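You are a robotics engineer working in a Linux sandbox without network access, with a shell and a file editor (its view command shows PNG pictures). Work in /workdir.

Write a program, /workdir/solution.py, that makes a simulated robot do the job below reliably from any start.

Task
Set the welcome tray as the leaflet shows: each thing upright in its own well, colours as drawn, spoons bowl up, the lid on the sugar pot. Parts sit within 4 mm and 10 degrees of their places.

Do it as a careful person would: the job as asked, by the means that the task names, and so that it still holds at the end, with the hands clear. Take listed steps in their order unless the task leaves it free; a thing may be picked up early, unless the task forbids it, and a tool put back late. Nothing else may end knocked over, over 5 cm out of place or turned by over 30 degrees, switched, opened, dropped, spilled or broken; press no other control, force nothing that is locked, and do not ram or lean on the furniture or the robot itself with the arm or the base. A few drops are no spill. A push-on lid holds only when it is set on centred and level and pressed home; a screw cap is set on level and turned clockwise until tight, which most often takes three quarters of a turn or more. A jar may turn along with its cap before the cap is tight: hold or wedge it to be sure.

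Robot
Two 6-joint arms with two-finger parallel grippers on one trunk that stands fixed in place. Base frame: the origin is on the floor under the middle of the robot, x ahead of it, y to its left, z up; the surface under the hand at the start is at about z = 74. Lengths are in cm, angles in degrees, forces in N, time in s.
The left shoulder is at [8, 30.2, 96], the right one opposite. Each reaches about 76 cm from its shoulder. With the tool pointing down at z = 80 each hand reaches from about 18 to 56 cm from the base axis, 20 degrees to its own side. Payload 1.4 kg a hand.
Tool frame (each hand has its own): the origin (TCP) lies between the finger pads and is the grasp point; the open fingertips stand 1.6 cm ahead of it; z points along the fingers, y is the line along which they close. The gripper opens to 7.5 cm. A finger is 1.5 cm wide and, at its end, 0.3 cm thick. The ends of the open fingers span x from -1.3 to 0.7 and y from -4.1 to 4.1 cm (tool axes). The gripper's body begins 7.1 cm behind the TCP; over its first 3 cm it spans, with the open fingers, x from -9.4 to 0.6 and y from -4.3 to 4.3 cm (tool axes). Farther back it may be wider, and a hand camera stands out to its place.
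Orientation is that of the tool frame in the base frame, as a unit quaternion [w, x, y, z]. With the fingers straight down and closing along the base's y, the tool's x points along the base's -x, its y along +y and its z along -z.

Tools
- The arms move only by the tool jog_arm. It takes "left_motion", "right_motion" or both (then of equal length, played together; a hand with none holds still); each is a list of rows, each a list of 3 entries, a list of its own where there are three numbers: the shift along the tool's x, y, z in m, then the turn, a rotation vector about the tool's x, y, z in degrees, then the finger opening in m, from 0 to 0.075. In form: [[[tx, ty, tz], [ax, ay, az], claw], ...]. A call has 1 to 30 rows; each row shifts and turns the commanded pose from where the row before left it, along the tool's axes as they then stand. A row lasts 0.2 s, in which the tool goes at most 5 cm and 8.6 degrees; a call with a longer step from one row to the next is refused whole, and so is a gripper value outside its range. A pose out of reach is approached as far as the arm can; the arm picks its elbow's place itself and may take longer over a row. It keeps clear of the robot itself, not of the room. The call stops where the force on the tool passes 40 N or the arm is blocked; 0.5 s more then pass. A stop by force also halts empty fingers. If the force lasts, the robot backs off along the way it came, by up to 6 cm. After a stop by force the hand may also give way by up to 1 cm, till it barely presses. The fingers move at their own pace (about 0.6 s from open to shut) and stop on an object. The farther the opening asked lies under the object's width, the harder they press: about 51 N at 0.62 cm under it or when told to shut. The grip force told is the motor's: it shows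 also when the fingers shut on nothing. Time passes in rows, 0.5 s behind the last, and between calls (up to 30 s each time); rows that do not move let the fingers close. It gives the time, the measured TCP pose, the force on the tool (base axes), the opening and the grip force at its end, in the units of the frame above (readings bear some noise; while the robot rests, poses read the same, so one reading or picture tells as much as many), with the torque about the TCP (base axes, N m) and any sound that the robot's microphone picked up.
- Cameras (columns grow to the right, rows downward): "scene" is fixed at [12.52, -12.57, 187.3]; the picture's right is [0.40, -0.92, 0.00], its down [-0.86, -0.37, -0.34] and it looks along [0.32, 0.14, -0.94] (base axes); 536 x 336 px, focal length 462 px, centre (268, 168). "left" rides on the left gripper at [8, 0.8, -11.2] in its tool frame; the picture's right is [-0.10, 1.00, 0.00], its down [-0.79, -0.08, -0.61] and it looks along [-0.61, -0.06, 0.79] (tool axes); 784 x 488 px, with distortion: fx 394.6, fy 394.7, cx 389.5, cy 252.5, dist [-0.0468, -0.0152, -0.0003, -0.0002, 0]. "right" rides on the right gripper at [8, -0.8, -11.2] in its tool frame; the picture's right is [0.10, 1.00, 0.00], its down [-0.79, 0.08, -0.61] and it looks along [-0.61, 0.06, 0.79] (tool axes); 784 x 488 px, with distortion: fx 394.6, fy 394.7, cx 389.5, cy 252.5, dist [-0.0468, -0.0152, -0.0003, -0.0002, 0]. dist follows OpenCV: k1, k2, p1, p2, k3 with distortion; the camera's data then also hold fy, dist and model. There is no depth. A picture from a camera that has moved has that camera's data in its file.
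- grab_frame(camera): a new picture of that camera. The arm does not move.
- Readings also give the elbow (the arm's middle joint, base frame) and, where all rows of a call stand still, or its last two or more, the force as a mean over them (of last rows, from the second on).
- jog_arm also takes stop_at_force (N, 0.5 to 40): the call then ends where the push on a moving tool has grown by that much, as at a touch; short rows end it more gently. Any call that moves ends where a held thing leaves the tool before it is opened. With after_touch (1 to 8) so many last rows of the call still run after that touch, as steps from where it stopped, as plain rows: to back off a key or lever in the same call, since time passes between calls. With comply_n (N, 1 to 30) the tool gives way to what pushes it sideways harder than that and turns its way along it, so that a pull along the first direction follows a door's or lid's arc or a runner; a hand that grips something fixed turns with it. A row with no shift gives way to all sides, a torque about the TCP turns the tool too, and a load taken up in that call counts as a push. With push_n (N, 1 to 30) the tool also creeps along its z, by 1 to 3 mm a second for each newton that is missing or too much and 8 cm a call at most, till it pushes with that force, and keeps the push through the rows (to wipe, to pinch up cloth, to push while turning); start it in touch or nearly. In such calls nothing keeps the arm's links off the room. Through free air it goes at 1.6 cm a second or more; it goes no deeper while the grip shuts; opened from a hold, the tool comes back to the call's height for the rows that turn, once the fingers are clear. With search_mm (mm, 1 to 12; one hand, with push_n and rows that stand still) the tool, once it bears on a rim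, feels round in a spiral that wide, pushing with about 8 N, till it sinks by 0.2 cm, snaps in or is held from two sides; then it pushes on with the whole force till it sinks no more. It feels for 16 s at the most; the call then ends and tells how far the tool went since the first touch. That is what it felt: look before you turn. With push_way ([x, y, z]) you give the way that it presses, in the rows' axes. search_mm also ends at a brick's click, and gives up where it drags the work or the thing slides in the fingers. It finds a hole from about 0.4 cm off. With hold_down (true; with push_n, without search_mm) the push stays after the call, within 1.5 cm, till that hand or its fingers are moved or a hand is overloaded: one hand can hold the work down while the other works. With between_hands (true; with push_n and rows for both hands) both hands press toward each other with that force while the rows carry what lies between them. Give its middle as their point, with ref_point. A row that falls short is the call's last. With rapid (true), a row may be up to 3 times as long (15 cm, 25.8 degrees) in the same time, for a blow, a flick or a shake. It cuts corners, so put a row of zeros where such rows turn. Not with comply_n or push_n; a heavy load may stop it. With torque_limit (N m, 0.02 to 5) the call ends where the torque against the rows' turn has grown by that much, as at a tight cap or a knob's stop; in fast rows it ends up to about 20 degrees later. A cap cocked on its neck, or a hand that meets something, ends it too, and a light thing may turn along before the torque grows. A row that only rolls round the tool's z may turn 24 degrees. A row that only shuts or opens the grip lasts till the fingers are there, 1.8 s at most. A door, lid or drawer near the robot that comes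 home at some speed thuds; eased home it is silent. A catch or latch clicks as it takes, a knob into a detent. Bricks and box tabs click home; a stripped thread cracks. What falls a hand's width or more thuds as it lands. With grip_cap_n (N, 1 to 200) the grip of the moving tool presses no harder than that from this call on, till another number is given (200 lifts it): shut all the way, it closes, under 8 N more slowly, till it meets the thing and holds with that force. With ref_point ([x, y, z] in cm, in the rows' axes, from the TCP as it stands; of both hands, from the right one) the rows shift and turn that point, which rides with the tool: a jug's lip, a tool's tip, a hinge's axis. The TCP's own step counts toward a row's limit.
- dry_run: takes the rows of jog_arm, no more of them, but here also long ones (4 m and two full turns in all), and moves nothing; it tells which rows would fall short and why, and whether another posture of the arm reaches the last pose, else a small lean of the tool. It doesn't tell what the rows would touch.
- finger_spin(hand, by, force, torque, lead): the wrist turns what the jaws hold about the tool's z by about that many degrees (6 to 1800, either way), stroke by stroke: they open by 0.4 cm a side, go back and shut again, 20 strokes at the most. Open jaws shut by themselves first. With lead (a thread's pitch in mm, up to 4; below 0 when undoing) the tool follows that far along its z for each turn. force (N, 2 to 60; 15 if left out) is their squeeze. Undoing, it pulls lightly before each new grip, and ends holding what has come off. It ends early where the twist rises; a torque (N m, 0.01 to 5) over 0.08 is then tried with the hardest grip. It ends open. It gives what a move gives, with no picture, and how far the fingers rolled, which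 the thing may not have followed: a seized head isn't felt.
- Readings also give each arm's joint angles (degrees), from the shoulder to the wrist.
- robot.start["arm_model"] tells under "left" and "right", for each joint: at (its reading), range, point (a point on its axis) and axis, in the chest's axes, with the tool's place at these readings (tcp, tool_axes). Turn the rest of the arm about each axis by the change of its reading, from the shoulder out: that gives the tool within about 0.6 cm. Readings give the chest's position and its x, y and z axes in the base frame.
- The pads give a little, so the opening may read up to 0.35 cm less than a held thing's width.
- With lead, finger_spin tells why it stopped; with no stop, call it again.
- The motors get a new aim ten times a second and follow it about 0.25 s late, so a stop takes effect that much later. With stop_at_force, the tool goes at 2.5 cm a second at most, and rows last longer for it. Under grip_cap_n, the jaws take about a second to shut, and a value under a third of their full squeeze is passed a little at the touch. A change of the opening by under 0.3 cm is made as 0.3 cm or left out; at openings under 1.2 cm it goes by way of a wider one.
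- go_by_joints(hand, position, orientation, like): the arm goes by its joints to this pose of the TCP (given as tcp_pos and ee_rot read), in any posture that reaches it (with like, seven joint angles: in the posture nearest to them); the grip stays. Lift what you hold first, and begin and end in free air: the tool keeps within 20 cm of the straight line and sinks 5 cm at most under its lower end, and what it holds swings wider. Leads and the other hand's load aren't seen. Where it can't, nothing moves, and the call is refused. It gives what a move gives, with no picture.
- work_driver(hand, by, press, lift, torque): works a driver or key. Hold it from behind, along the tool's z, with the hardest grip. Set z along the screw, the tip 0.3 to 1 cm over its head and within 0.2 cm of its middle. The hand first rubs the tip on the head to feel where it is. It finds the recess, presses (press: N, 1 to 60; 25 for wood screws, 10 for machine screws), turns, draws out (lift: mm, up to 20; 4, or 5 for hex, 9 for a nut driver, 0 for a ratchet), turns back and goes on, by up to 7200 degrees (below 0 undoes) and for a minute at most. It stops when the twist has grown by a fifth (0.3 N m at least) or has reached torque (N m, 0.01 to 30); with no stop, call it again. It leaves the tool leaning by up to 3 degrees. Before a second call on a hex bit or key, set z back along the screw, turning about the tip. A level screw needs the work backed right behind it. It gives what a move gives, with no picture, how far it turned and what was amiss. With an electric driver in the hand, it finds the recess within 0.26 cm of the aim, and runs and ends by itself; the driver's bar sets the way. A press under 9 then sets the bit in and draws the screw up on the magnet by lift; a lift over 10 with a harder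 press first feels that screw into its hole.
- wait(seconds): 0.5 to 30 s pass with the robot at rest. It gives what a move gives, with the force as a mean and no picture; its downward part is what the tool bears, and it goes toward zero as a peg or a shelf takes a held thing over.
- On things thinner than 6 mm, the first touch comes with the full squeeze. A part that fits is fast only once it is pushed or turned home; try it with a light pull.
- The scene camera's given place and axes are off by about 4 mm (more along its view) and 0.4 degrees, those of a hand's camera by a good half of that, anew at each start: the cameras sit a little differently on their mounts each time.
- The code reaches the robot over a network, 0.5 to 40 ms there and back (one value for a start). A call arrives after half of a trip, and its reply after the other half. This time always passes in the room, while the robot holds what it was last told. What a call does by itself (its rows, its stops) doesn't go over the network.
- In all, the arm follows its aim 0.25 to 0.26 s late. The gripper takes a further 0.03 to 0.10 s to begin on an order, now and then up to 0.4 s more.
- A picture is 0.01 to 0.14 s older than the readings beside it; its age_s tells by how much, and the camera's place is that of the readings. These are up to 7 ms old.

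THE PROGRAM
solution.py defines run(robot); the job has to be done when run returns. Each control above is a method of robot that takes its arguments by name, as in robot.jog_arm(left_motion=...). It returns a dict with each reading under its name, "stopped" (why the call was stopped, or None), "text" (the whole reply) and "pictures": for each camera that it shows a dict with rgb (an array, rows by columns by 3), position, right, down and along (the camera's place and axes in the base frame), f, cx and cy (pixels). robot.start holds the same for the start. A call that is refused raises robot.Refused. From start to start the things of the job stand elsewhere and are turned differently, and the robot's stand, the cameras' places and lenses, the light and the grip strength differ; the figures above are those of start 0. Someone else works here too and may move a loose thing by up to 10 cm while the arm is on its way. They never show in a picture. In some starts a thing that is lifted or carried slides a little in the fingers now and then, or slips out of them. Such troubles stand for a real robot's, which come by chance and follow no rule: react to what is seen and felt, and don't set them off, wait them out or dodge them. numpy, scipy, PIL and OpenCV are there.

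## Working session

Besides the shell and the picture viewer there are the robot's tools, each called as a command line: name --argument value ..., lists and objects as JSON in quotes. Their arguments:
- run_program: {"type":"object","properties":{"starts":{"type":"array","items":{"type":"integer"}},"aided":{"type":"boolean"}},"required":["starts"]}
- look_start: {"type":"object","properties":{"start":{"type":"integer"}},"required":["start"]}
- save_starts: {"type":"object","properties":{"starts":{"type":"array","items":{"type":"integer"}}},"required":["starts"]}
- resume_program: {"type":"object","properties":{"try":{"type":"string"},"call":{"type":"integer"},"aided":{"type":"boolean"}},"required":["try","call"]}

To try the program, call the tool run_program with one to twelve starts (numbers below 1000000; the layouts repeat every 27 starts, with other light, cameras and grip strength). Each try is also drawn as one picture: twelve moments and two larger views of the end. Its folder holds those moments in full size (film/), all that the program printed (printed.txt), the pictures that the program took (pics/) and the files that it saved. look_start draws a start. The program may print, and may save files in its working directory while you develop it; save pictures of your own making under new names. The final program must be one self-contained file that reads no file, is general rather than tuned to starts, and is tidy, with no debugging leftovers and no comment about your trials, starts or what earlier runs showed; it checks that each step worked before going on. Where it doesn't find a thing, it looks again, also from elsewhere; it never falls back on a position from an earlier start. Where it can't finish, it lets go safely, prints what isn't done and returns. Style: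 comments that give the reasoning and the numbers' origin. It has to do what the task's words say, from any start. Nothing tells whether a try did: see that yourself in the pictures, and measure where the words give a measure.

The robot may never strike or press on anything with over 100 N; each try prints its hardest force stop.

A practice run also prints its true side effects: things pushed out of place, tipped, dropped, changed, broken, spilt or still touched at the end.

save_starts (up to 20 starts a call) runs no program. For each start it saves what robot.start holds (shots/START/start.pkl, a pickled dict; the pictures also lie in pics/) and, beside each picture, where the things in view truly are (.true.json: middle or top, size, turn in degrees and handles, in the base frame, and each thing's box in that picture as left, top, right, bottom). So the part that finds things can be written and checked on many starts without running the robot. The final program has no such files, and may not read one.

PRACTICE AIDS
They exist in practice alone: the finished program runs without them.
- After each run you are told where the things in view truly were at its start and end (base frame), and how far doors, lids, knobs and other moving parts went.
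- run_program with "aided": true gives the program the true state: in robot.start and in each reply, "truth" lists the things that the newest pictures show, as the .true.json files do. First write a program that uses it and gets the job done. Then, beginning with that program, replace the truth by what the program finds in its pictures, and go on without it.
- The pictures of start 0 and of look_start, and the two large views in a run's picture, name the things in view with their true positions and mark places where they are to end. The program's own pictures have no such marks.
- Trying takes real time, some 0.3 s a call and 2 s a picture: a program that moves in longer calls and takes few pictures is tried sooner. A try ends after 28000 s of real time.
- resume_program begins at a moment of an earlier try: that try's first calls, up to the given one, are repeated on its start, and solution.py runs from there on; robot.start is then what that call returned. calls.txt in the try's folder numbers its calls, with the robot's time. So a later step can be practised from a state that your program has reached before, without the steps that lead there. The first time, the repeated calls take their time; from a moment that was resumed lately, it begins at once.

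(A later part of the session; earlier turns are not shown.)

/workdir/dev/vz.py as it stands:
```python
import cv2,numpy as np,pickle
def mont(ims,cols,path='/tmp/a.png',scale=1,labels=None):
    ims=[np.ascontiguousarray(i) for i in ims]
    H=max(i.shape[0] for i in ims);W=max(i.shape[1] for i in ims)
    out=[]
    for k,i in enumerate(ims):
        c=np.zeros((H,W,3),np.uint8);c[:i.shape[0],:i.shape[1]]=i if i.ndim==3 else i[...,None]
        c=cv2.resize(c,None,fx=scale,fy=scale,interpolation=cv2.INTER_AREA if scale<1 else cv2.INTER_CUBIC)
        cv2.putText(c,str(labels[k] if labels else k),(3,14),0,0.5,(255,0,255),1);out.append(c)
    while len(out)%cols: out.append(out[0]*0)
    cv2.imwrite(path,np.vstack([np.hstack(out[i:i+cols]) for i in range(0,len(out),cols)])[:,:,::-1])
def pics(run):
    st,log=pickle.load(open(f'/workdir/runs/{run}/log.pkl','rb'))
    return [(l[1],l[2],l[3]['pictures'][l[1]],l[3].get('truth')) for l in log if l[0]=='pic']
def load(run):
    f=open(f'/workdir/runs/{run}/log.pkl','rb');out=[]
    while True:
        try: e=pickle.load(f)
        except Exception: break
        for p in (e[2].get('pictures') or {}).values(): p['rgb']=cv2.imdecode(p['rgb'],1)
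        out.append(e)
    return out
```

View /tmp/a.png

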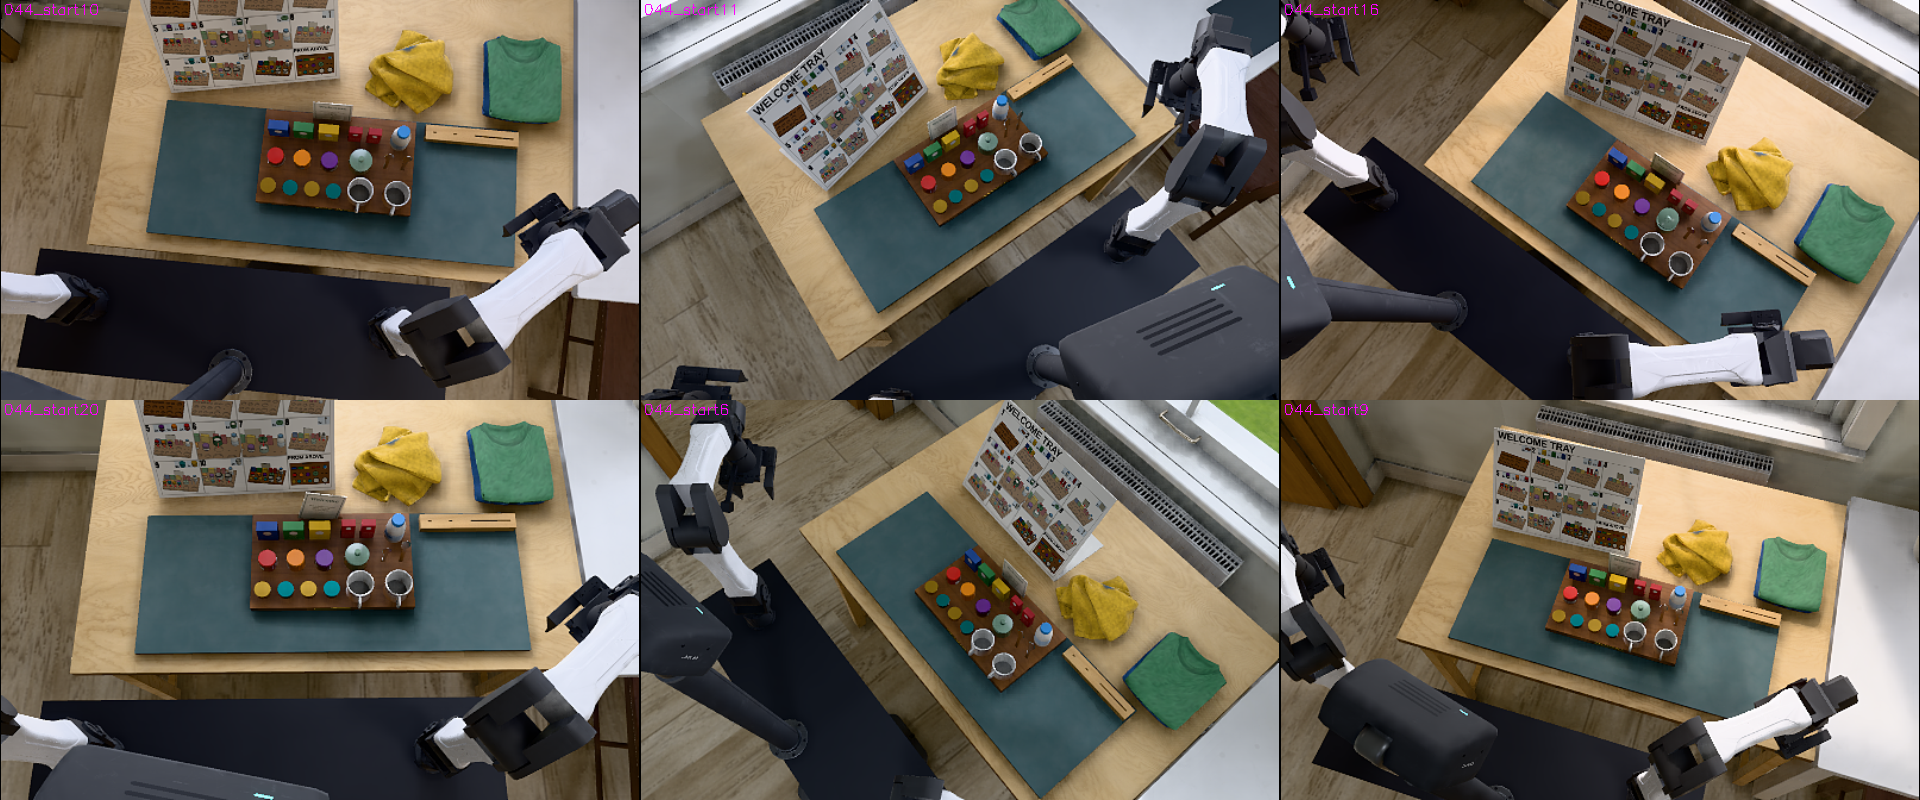

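```bash
cd /workdir; grep -n "lid" runs/044_start16/log.txt | head -30; awk '/^563|^ *563/{f=1} f{print; n++} n>70{exit}' runs/044_start16/log.txt | cut -c1-260
```

```text
49:  87  found lid  [-21.37 -13.84  76.42] c0.64 s0.51 
60:  98    glide [ 0.18 -0.02 -0.31] miss [0.02 0.08 0.18] 0.5 
61:  99    glide [-0.02 -0.07 -2.78] miss [0.04 0.03 0.04] 0.1 
62: 100    glide [-0.04 -0.03 -0.84] miss [ 0.01 -0.06 -0.07] 0.2 
64: 102    glide [0. 0. 3.] miss [-0.09 -0.07 -0.38] 0.2 [ 8.3  23.29 77.8 ]
70: 109    glide [ 0.04  0.05 -0.44] miss [ 0.01 -0.12 -0.06] 0.1 [ 6.06 14.07 78.34]
71: 110    glide [-0.01  0.12 -0.44] miss [-0.03 -0.01  0.09] 0.2 [ 6.   14.19 77.99]
72: 111    glide [ 0.03  0.01 -0.34] miss [0.05 0.04 0.01] 0.3 [ 6.11 14.26 77.66]
73: 112    glide [-0.05 -0.04 -0.76] miss [-0.01  0.02  0.1 ] 0.3 [ 6.05 14.25 77.  ]
74: 113    glide [ 0.01 -0.02 -0.5 ] miss [0.01 0.02 0.12] 0.5 [ 6.1  14.24 76.62]
75: 114    glide [-0.01 -0.02 -1.  ] miss [0.03 0.   0.11] 0.6 [ 6.13 14.21 75.74]
76: 115    glide [-0.03 -0.   -0.49] miss [0.04 0.   0.47] 0.6 [ 6.13 14.22 75.72]
81: 120    glide [0.   0.01 3.  ] miss [-0.05 -0.03 -0.26] 0.1 
99: 134    glide [-0.15 -0.08 -0.78] miss [-0.03 -0.04 -0.06] 0.2 
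100: 135    glide [ 0.03  0.04 -2.54] miss [ 0.04 -0.03  0.07] 0.2 
101: 136    glide [-0.04  0.03 -0.87] miss [0.01 0.04 0.11] 0.3 
103: 138    glide [0. 0. 3.] miss [-0.03 -0.04 -0.54] 0.8 [-4.81 25.41 77.66]
109: 146    glide [ 0.19 -0.18 -1.42] miss [-0.1  -0.05 -0.04] 0.5 [ 5.93  8.33 78.36]
110: 147    glide [ 0.1   0.05 -0.46] miss [-0.14 -0.04 -0.32] 0.4 [ 5.89  8.35 77.58]
111: 148    glide [0.14 0.04 0.07] miss [ 0.21 -0.04  0.11] 0.4 [ 6.29  8.36 77.76]
112: 149    glide [-0.21  0.04 -0.86] miss [-0.03  0.04  0.02] 0.2 [ 6.04  8.45 76.92]
113: 150    glide [ 0.03 -0.04 -0.5 ] miss [-0.04  0.02 -0.1 ] 0.3 [ 6.02  8.39 76.32]
114: 151    glide [ 0.04 -0.02 -1.01] miss [-0.03  0.03  0.51] 0.4 [ 6.04  8.44 75.83]
115: 152    glide [ 0.03 -0.03 -0.5 ] miss [-0.02  0.03  0.5 ] 0.3 [ 6.05  8.44 75.83]
120: 157    glide [0.01 0.   3.  ] miss [-0.02  0.   -0.24] 0.2 
130: 171    glide [ 0.06  0.   -1.  ] miss [-0.02 -0.01  0.04] 0.2 
131: 172    glide [ 0.02  0.01 -1.77] miss [-0.01 -0.11 -0.42] 0.4 
132: 173    glide [ 0.01  0.11 -0.38] miss [-0.11 -0.05 -0.22] 0.3 
133: 174    glide [0.11 0.05 0.22] miss [ 0.04 -0.03  0.08] 0.3 
135: 176    glide [0. 0. 3.] miss [0.01 0.   0.15] 0.1 [ 8.41 31.11 78.33]
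 563 ===== lid cpu 151
 565 PICK lid right [-21.37 -13.84  76.42] lean 3 w1.3 site [0.21 0.   2.7 ] [-18.   4.  62.  21.  -1. -16.]
 568   pic 125 right 207/0.81 d0.03,0.02
 568   confirm lid True  c0.75 s0.96 d0.25  
 568   confirm cup True  c0.42 s0.65 d0.09  err[-0.08 -0.01 -0.01] tilt 0/0
 571   pic 126 right 31/0.97 d0.01,0.03
 571   confirm lid True  c0.74 s0.95 d0.01  
 571   confirm cup None  c-0.09 s0.45 d0.02  err[-0.08 -0.01 -0.01] tilt 0/0
 572    glide [-0.14  0.1  -0.47] miss [-0.13  0.06 -0.04] 0.4 
 573    glide [ 0.13 -0.09 -0.96] miss [-0.02  0.05  0.07] 0.2 
 574    glide [ 0.02 -0.07 -0.87] miss [-0.02  0.07  0.87] 0.2 
 575    glide [ 0.02 -0.07 -0.87] miss [-0.02  0.07  0.87] 0.2 
 576    glide [ 0.02 -0.07 -0.87] miss [-0.02  0.07  0.86] 0.2 
 577    glide [ 0.02 -0.07 -0.86] miss [-0.03  0.07  0.86] 0.2 
 577 PRINT lid: the fingers met something at the lid
 578 SEARCH ['lid']
 581   pic 127 right 85/0.52 d0.05,0.10 89/0.55 d0.07,0.16 89/0.55 d0.21,0.25
 584   pic 128 right 61/0.45 d0.03,0.08 74/0.55 d0.05,0.20 86/0.66 d0.62,0.04
 587   pic 129 right 204/0.79 d0.01,0.06
 590   pic 130 right 212/0.77 d0.09,0.20
 590   confirm teal capsule True  c0.69 s0.81 d0.08  err[-0.08  0.08  0.  ] tilt 0/0
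 590   confirm cup True  c0.39 s0.71 d0.05  err[ 0.02 -0.02 -0.  ] tilt 0/0
 590   confirm cup True  c0.62 s0.73 d0.08  err[-0.06 -0.02  0.03] tilt 0/0
 590 SEARCHED, missing []
 592 PICK lid right [-21.22 -13.85  76.25] lean -3 w1.3 site [0.12 0.   2.73] [-27.  12.  54.  28.   5.  -5.]
 595   pic 131 right 201/0.76 d0.04,0.07
 595   confirm lid True  c0.80 s0.91 d0.08  
 595   confirm cup True  c0.37 s0.46 d0.24  err[-0.17  0.18 -0.  ] tilt 0/0
 598   pic 132 right 17/0.25 d0.02,0.02 29/0.41 d0.06,0.06 49/0.79 d1.09,0.03
 598   confirm lid True  c0.83 s0.78 d0.34  
 598   confirm cup True  c0.38 s0.52 d0.08  err[-0.14  0.11 -0.  ] tilt 0/0
 599    glide [-0.05  0.34 -0.21] miss [ 0.06  0.01 -0.08] 0.4 
 600    glide [-0.08 -0.07 -0.71] miss [-0.1   0.07 -0.04] 0.2 
 601    glide [ 0.07 -0.13 -0.76] miss [0.07 0.05 0.04] 0.2 
 602   shut (20.0,) 1.29 15.3
 603    glide [0. 0. 3.] miss [ 0.01  0.01 -0.07] 0.4 [-21.16 -14.02  78.14]
 607   witness dist 29 angle 46 slant 62 cpu 1.2
 607  PUT [-0.13 -5.37 79.5 ] 0.7 lean -16 [-11.  34.  11.  49.  16.  79.]
 608   pic 133 right 131/0.83 d0.03,0.05
 609   pic 134 left 150/0.77 d0.06,0.13
 609   load  s0.20 w1.27 dh [0. 0. 0. 0. 0. 0.] foot [-0.14 -5.69 82.41] 
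 610    glide [ 0.03  0.26 -1.21] miss [-0.13  0.03 -0.14] 0.4 [-0.29 -5.35 81.06]
 611    glide [ 0.13 -0.03 -0.36] miss [-0.04 -0.01  0.05] 0.1 [-0.18 -5.39 80.75]
 612    glide [ 0.04  0.01 -0.3 ] miss [ 0.07 -0.02  0.28] 0.2 [-0.06 -5.39 80.73]
 613    glide [-0.07  0.02 -1.03] miss [ 0.16 -0.06  0.84] 0.6 [ 0.06 -5.42 80.54]
 614 PRINT lid: the lid slipped out of the fingers
 618 SEARCH ['lid']
 621   pic 135 right 169/0.82 d0.04,0.04
 624   pic 136 right 321/0.87 d0.03,0.07
 627   pic 137 right 236/0.76 d0.02,0.05
 630   pic 138 right 176/0.88 d0.03,0.05
 630   confirm cup True  c0.49 s0.80 d0.14  err[ 0.09 -0.15  0.  ] tilt 0/0
 630   confirm cup True  c0.51 s0.78 d0.18  err[ 0.01 -0.02 -0.  ] tilt 0/0
 633   pic 139 right 361/0.80 d0.03,0.08
 636   pic 140 right 300/0.83 d0.03,0.10
 639   pic 141 right 202/0.80 d0.01,0.05
 642   pic 142 right 259/0.72 d0.01,0.05 262/0.73 d0.04,0.09
 645   pic 143 right 367/0.78 d0.00,0.01
 648   pic 144 right 165/0.71 d0.03,0.06 170/0.73 d0.06,0.11
 651   pic 145 right 50/0.70 d0.03,0.07 51/0.72 d0.03,0.08
 654   pic 146 right 99/0.77 d0.03,0.05
 657   pic 147 right 236/0.71 d0.04,0.07 242/0.72 d0.05,0.07
 663   pic 148 left 10/0.12 d0.02,0.06 52/0.64 d0.15,0.39
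 666   pic 149 left 274/0.77 d0.04,0.19
 669   pic 150 left 300/0.72 d0.07,0.17
 672   pic 151 left 30/0.42 d0.04,0.10 53/0.74 d0.15,0.35
 675   pic 152 left 241/0.72 d0.03,0.09
 678   pic 153 left 273/0.79 d0.01,0.07
 681   pic 154 left 20/0.44 d0.03,0.06 20/0.44 d0.05,0.07 41/0.82 d1.25,0.16
 684   pic 155 left 33/0.43 d0.01,0.03 46/0.62 d0.19,0.40
 687   pic 156 left 337/0.78 d0.04,0.15
```

```bash
cd /workdir; cat dev/ov.py dev/spy.py dev/rr.py; ls runs/044_start16 | head -40; ls runs/044_start16/pics | wc -l
```

```text
# ov.py RUN pic[:name[:radius]] ...   overlays of believed outlines
from prog import *
import vz,sys,glob
from cache import frames,pic
def draw(f,name=None,R=None,n=480,marks=True):
    v=View(pic(f),f["pose"]);T=[Thing(a,p) for a,p,_ in f['things']];T+=[Thing(a,p) for a,p,_ in f['first'] if a not in [t.name for t in T]]
    if name:
        th=min([t for t in T if t.name.startswith(name)],key=lambda t:np.linalg.norm(t.centre-v.eye)-100*any(a['load'] is not None and T.index(t)==a['load'] for a in f['extra']['arms'].values()))
        u=v.project(th.centre);R=(R or th.kind.size*1.3)*v.lens.focal[0]/((th.centre-v.eye)@v.pose[:3,2]);k=n/2/R;size=(n,n)
    else: u=np.array([392,244]);k=1;size=(784,488)
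    o=np.array(size)/2
    im=cv2.warpAffine(v.rgb,np.array([[k,0,o[0]-k*u[0]],[0,k,o[1]-k*u[1]]]),size,flags=cv2.INTER_CUBIC)
    bl=[b for t in T for b in t.blockers(0)]
    if marks:
      for t in T:
        for p in (v.project(outline(t.kind,t.pose,v,FIXED+[b for o2 in T if o2 is not t for b in o2.blockers(0)])[0])-u)*k+o: cv2.circle(im,tuple(int(round(x)) for x in p),int(k>1.5),(255,0,255),-1)
      P=LANDMARKS[LANDMARKS[:,9]==0,:3];P=P[v.sees(P,bl)]
      for p in (v.project(P)-u)*k+o: cv2.circle(im,tuple(int(round(x)) for x in p),int(k>1.5),(0,255,255),-1)
    return im[::-1,::-1]
if __name__=='__main__':
    F=frames(sys.argv[1]);ims=[];lab=[]
    for a in sys.argv[2:]:
        p=a.lstrip('-').split(':');ims.append(draw(F[int(p[0])],p[1] if len(p)>1 else None,float(p[2]) if len(p)>2 else None,marks=a[0]!='-'));lab.append(a)
    vz.mont(ims,min(len(ims),3 if ims[0].shape[1]<500 else 2),labels=lab)
# ---- dev logging
import traceback as _tb
np.set_printoptions(precision=2,suppress=True,linewidth=200)
_NAME={'blue tea carton':'blue tea','green tea carton':'green tea','yellow tea carton':'yellow tea','shortbread packet':'shortbread','small milk bottle':'milk','mini red jam jar':'red jam','mini orange jam jar':'orange jam','mini purple jam jar':'purple jam','gold coffee capsule':'gold capsule','teal coffee capsule':'teal capsule','blue rimmed cup':'cup','coffee spoon':'spoon','green sugar pot':'pot','sugar pot lid':'lid','welcome card':'card'}
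class _G: f=None; R=None; J=None; o=None; pic=0; al=[]; troubles=0; budget=2200; maxtr=14
class _Abort(BaseException): pass
def _log(*a): _print(f'{_G.R.n:4d}',*a,file=_G.f,flush=True)
_print=print
def print(*a,**k):
    _log('PRINT',*a); _G.troubles+=1
    if str(a[0]).startswith(('Not done','The tray')): _print(*a,**k)
def _wrap(cls,name,after=None,before=None):
    f=getattr(cls,name)
    def g(self,*a,**k):
        b=before(self,*a,**k) if before else None
        r=f(self,*a,**k)
        if after: after(self,r,b,*a,**k)
        return r
    setattr(cls,name,g)
def _truth(th):
    T=_G.R.truth
    if not T: return ''
    if _G.o is None:
        sp=[t for t in _G.R.start['truth'] if t['name']=='coffee spoon']
        if not sp: return ''
        s=max(sp,key=lambda t:t['centre'][1])
        _G.o=np.array([round((s['centre'][0]-2.4)/5)*5+2.4-9.55+.3,round((s['centre'][1]+.2)/5)*5-.2+23.0-.27,0])
    c=[t for t in T if _NAME.get(t['name'])==th.name]
    if not c: return ''
    p=th.centre+(1.05*th.pose[:3,0] if th.name=='cup' else 0)
    t=min(c,key=lambda t:np.linalg.norm(t['centre']-_G.o-p))
    return f"err{p-(t['centre']-_G.o)} tilt {angle_between(th.pose[:3,2],Z):.0f}/{t['tilt']}"
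_align=align
def align(view,guess,doubt,blockers,tries=1):
    r=_align(view,guess,doubt,blockers,tries); _G.al.append(f'{r[1]}/{r[2]:.2f} d{np.linalg.norm(between(guess,view.pose)[:3]):.2f},{np.linalg.norm(between(guess,view.pose)[3:]):.2f}'); return r
def _snap(view=None):
    _G.R.note('state',pic=_G.pic,pose=None if view is None else view.pose,things=[(t.name,t.pose,t.seat) for t in _G.J.things],extra=None if view is None else dict(free=np.packbits(view.free),wf=np.packbits(view.with_fingers),arms={a.name:dict(tool=a.tool,width=a.width,hold=a.hold,load=_G.J.things.index(a.load) if a.load in _G.J.things else None,parked=a.parked,mat=a.mat_rgb) for a in _G.J.arms},base=_G.J.arms[0].base,o=_G.o))
def _a_look(arm,v,b,*a):
    _G.pic+=1; v.pic=_G.pic; _log('  pic',_G.pic,arm.name,*_G.al); _snap(v)
_wrap(Arm,'look',_a_look,lambda *a:_G.al.clear())
_wrap(Arm,'glide',lambda arm,r,b,t,*a,**k:_log('   glide',b,'miss',between(t,arm.tool)[:3],f'{np.linalg.norm(between(t,arm.tool)[3:]):.1f}',(arm.tool@arm.hold)[:3,3] if arm.load else ''),lambda arm,t,*a,**k:between(arm.tool,t)[:3])
_wrap(Arm,'stir',lambda arm,r,b,x:_log('   stir',x,(arm.tool@arm.hold)[:3,3]))
_wrap(Arm,'shut',lambda arm,r,b,*f:_log('  shut',f,arm.width,arm.reply[arm.name+'_finger_force']))
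_wrap(Arm,'allows',lambda arm,r,b,p:None if r else _log('  REFUSED',arm.name,p[-1],arm.pose_at(p[-1])[:3,3]))
_wrap(Arm,'find_fingers',lambda arm,r,b,v:_log('mount',arm.mount[:3,3]-arm.given_mount[:3,3],arm.calibration.state[:24]))
_examine=examine
def examine(*a,**k):
    _G.seen=_examine(*a,**k); return _G.seen
_reconsider=reconsider
def reconsider(t,*a):
    r=_G.seen=_reconsider(t,*a)
    f=lambda t:f"s{t.share:.2f} c{t.colour:.2f} t{angle_between(t.pose[:3,2],Z):.0f} h{np.degrees(np.arctan2(t.pose[1,2],t.pose[0,2])):.0f}"
    if r is not t and angle_between(t.pose[:3,2],r.pose[:3,2])>20: _log('  RECONSIDERED',t.name,f(t),'->',f(r))
    return r
def _a_conf(J,r,b,th,views):
    s=_G.seen
    if s: _log('  confirm',th.name,r,th.seat or '',f'c{s.colour:.2f} s{s.share:.2f} d{np.linalg.norm(s.centre-b):.2f}',th.centre if th.seat else '',_truth(th)); _snap()
def _b_conf(J,th,v):
    _G.seen=None; return th.centre
_wrap(Job,'confirm',_a_conf,_b_conf)
def _a_load(J,r,b,arm,**k):
    m=shift(*arm.load.kind.middle); _log('  load','SLID' if r else '',f's{arm.load.share:.2f} w{arm.width} dh',between(b@m,arm.hold@m),'foot',arm.load.pose[:3,3],_truth(arm.load)); _snap()
_wrap(Job,'check_load',_a_load,lambda J,arm,**k:arm.hold)
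_lean=lambda T:np.degrees(np.arctan2(-T[2,0],-T[2,2]))
_wrap(Job,'approach',None,lambda J,arm,th,pose,g:_log('PICK',th.name,arm.name,th.centre,f"lean {_lean(pose@g['tool']):.0f} w{g['width']} site",apply(g['tool'],np.array([-.2,0,.6])),arm.solve(pose@g['tool']).round()))
_wrap(Job,'set_down',lambda J,r,b,arm,t,d:_log(' DOWN',r,(arm.tool@arm.hold)[:3,3]-t[:3,3]),lambda J,arm,t,d:_log(' PUT',t[:3,3],d,f'lean {_lean(t@inv(arm.hold)):.0f}',arm.solve(t@inv(arm.hold)).round()))
def _check(*a):
    if _G.R.n>_G.budget or _G.troubles>_G.maxtr: raise _Abort()
_wrap(Job,'fulfil',None,lambda J,s:None if J.placed(s) else _log('=====',s,f'cpu {_tm.process_time():.0f}'))
_wrap(Job,'advance',None,_check)
_wrap(Job,'search',lambda J,r,b:(_log('SEARCHED, missing',J.missing),_snap()),lambda J:(_check(),_log('SEARCH',J.missing)))
_wrap(Job,'survey',lambda J,r,b:([_log(' found',t.name,t.seat or '',t.centre,f"c{t.colour:.2f} s{t.share:.2f}",_truth(t)) for t in J.things],_snap()))
_wrap(Job,'__init__',lambda J,*a:setattr(_G,'J',J))
_run=run
def run(robot):
    _G.R=Rec(robot); _G.f=open('log.txt','w')
    if globals().get('_RES'):
        p=_pk.load(open(_RES.rsplit('/',1)[0]+'/log.pkl','rb'))[2]['pictures']
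        _G.R.start={**robot.start,'pictures':{k:{**v,'rgb':cv2.imdecode(v['rgb'],1)} for k,v in p.items()}}
    try: _run(_G.R)
    except _Abort: _log('ABORT'); _print('aborted')
    except Exception: _log(_tb.format_exc()); _print('Error')
    _log('END',f'cpu {_tm.process_time():.0f}')
_wrap(Job,'slot_in',lambda J,r,b,arm,s,t:_log(' DOWN',r,(arm.tool@arm.hold)[:3,3]-SEATS[s][0][:3,3]),lambda J,arm,s,t:_log(' PUT',SEATS[s][0][:3,3],SEATS[s][1],f'lean {t:.0f}',arm.solve(askew(s,t)@inv(arm.hold)).round()))

def _a_wit(J,r,b,arm):
    c=apply(arm.tool@arm.hold,arm.load.kind.middle);e=[c-(a.tool@a.mount)[:3,3] for a in (arm,arm.other)]
    _log('  witness','NONE' if arm.other.parked else f'dist {np.linalg.norm(e[1]):.0f} angle {angle_between(*e):.0f} slant {angle_between(e[1],-Z):.0f}',f'cpu {_tm.process_time()-b:.1f}')
_wrap(Job,'call_witness',_a_wit,lambda *a:_tm.process_time())
# ---- saved states for resume_program
_AF=('play','read','aim','dragged','width','opening','given_mount','mount','mat_rgb','parked','foot_in_base')
def _save(J,step):
    _pk.dump(dict(step=step,n=_G.R.n,pic=_G.pic,o=_G.o,base=J.arms[0].base,rng=J.rng,last=J.last_seen,things=[(t.name,t.pose,t.seat,t.doubted) for t in J.things],
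        arms=[(dict(a.calibration.__dict__),{k:getattr(a,k) for k in _AF},a.lens.__dict__) for a in J.arms]),open(f'job_{_G.R.n}.pk','wb'))
_wrap(Job,'fulfil',None,lambda J,s:None if J.placed(s) else _save(J,s))
def _restore(J,path):
    S=_pk.load(open(path,'rb')); _G.R.n,_G.pic,_G.o=S['n'],S['pic'],S['o']; J.rng,J.last_seen=S['rng'],S['last']
    for n,p,s,d in S['things']:
        J.things.append(Thing(n,p,s)); J.things[-1].doubted=d
    for a,(c,f,l) in zip(J.arms,S['arms']):
        a.calibration.__dict__.update(c); a.__dict__.update(f); a.lens.__dict__.update(l); a.reply=_G.R.start
    return S['step']
# rr.py RUN a b [arm]: raw readings of calls
import sys,pickle,numpy as np
from prog import *
from cache import rundir
np.set_printoptions(precision=2,suppress=True,linewidth=200)
f=open(f'/workdir/runs/{rundir(sys.argv[1])}/log.pkl','rb');a,b=map(int,sys.argv[2:4]);s=(sys.argv[4:] or ['right'])[0];n=-1
while n<b:
    name,kw,r=pickle.load(f)
    if name=='note': continue
    n+=1
    if n>=a and name=='jog_arm':
        w,x,y,z=r[s+'_ee_rot'];R=Rotation.from_quat([x,y,z,w]).as_matrix()
        print(n,np.array(r[s+'_tcp_pos']),f'tilt {np.degrees(np.arcsin(R[0,2])):.1f}','F',np.array(r[s+'_contact_force']),'w',r[s+'_width'],r[s+'_finger_force'],np.array(r[s+'_joint angles']).round(1),r['stopped'] or '')
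calls.txt
film
film.png
job_1003.pk
job_1039.pk
job_1157.pk
job_1204.pk
job_125.pk
job_1335.pk
job_162.pk
job_199.pk
job_235.pk
job_307.pk
job_344.pk
job_402.pk
job_439.pk
job_484.pk
job_523.pk
job_563.pk
job_806.pk
job_850.pk
job_87.pk
job_895.pk
job_931.pk
job_967.pk
log.pkl
log.txt
pics
printed.txt
solution.py
734
```

```bash
cd /workdir/dev; export OMP_NUM_THREADS=1; python rr.py 044_start16 570 620; python ov.py 044_start16 126:lid:5 132:lid:5 133:lid:6 134:lid:6 135:pot:6 136:pot:6 137:pot:6 138:pot:6 139:pot:6
```

```text
570 [ 20.96 -36.24  80.29] tilt 9.2 F [-0.1 -0.4  0.8] w 3.45 0.1 [-22.   -7.2   0.  154.8  24.3  85.5 -19.8] 
572 [ 20.71 -36.01  79.79] tilt 8.9 F [ 0.3 -0.5 -0.5] w 3.45 0.2 [-20.9  -6.7   0.  156.   22.7  85.9 -20.7] 
573 [ 20.81 -36.06  78.89] tilt 9.2 F [-1.   0.   0.2] w 3.45 0.0 [-21.   -4.4   0.  157.   19.1  85.9 -20.8] 
574 [ 20.81 -36.06  78.89] tilt 9.2 F [-0.6  0.1  0.5] w 3.45 0.3 [-21.   -4.4   0.  157.   19.1  85.9 -20.8] 
575 [ 20.81 -36.06  78.89] tilt 9.2 F [-0.3  0.   0.8] w 3.45 0.1 [-21.   -4.4   0.  157.   19.1  85.9 -20.8] 
576 [ 20.81 -36.06  78.88] tilt 9.2 F [-0.1  0.2  0.9] w 3.45 0.1 [-21.   -4.4   0.  157.   19.1  85.9 -20.8] 
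577 [ 20.8  -36.06  78.88] tilt 9.2 F [0.7 0.5 0.7] w 3.45 0.0 [-21.   -4.4   0.  157.   19.1  85.9 -20.8] 
578 [ 20.7  -36.05  90.51] tilt 9.2 F [-0.2  1.  -1.3] w 3.45 0.1 [-21.  -22.6   0.  138.8  55.6  85.8 -20.9] 
580 [ 21.76 -25.96  95.13] tilt -17.8 F [-3.9 -3.2 -2.1] w 7.46 0.1 [  8.3   2.1   0.  114.8  80.7  86.4   9. ] 
583 [ 19.12 -39.59  97.69] tilt -12.9 F [ 1.6 -0.1  1. ] w 7.46 0.0 [-20.1  -7.4   0.  115.9  81.3 101.1 -17.5] 
586 [ 29.7  -32.46  99.43] tilt 11.6 F [ 1.4 -1.   1.4] w 7.46 0.0 [ 19.5 -17.6   0.  122.7  69.7 111.6 -94.7] 
589 [ 23.09 -26.07  95.9 ] tilt 18.5 F [-0.4  0.3  1.5] w 7.46 0.0 [ 60.  -13.    0.  136.8  78.9 123.6 -82.7] 
594 [ 21.74 -36.3   87.52] tilt -0.9 F [-0.9 -0.6  0.9] w 3.29 0.0 [-27.7  -2.9   0.  133.4  54.2  82.9  -3.8] 
597 [ 22.05 -36.09  80.4 ] tilt -5.3 F [ 2.2 -1.3 -0.9] w 3.29 0.0 [-23.3  10.7   0.  139.3  36.8  87.7   1.1] 
599 [ 22.05 -35.7   80.09] tilt -8.3 F [-1.8 -0.7  0.4] w 3.29 0.1 [-19.9  12.7   0.  138.4  37.3  91.1   5.5] 
600 [ 21.86 -35.69  79.32] tilt -8.7 F [-1.2  1.5  0.9] w 3.29 0.0 [-19.9  14.1   0.  139.1  35.5  91.5   5.8] 
601 [ 22.   -35.79  78.59] tilt -8.7 F [-0.3  0.8  1.4] w 3.29 0.1 [-20.   15.8   0.  139.3  33.6  91.4   5.8] 
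602 [ 21.69 -35.85  78.59] tilt -9.3 F [-4.3  2.5  1.6] w 1.29 15.3 [-20.2  16.    0.  139.4  33.8  91.8   5.6] 
603 [ 21.75 -35.82  81.56] tilt -9.0 F [ 0.1  0.2 -0.3] w 1.27 20.1 [-20.    9.9   0.  137.4  41.5  91.9   5.7] 
605 [ 43.33 -28.17  86.3 ] tilt 0.3 F [-0.8  0.5  0.6] w 1.27 19.3 [-11.3  30.5   0.   98.1  54.7  72.5  79.6] 
607 [ 43.31 -28.15  86.29] tilt 0.3 F [-0.8  0.1  0.7] w 1.27 19.7 [-11.3  30.5   0.   98.2  54.7  72.5  79.6] 
610 [ 43.23 -27.85  84.93] tilt -0.3 F [-1.7  0.3  0.6] w 1.27 19.3 [-11.2  32.2   0.   99.2  52.7  71.7  80.1] 
611 [ 43.32 -27.91  84.62] tilt -0.0 F [ 0.6 -0.6 -0.1] w 1.27 18.8 [-11.2  32.4   0.   99.5  51.8  71.7  80.2] 
612 [ 43.43 -27.93  84.6 ] tilt 0.3 F [-0.2 -0.3  0.4] w 1.26 18.6 [-11.3  32.5   0.   99.6  51.4  71.6  80.1] 
613 [ 43.52 -28.03  84.41] tilt 0.6 F [-0.7 -2.   5.4] w 1.03 19.1 [-11.6  32.7   0.   99.8  50.8  71.3  79.9] 
614 [ 43.62 -28.14  84.84] tilt 1.0 F [ 0.  -0.1  0.2] w 0.0 39.6 [-11.9  32.4   0.   99.5  51.4  70.6  80. ] stopped in row 4 (right hand): the held thing left the tool; the commanded pose is now the measured one
616 [ 43.62 -28.13  84.83] tilt 1.0 F [1.2 0.  0.3] w 0.0 38.5 [-11.9  32.4   0.   99.5  51.3  70.6  80. ] 
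617 [ 43.62 -28.16  84.82] tilt 1.0 F [ 0.2 -0.1  0.9] w 1.2 0.0 [-12.   32.4   0.   99.5  51.3  70.6  80. ] 
618 [ 43.57 -28.05  90.05] tilt 0.7 F [ 1.  -1.  -1.3] w 1.2 0.1 [-11.8  28.1   0.   93.4  62.   70.7  80.2] 
620 [ 41.19 -35.32  96.23] tilt 17.5 F [-1.5  2.9 -0.6] w 7.5 0.1 [-29.9  21.3   0.   96.2  63.   52.   51.1] 
```

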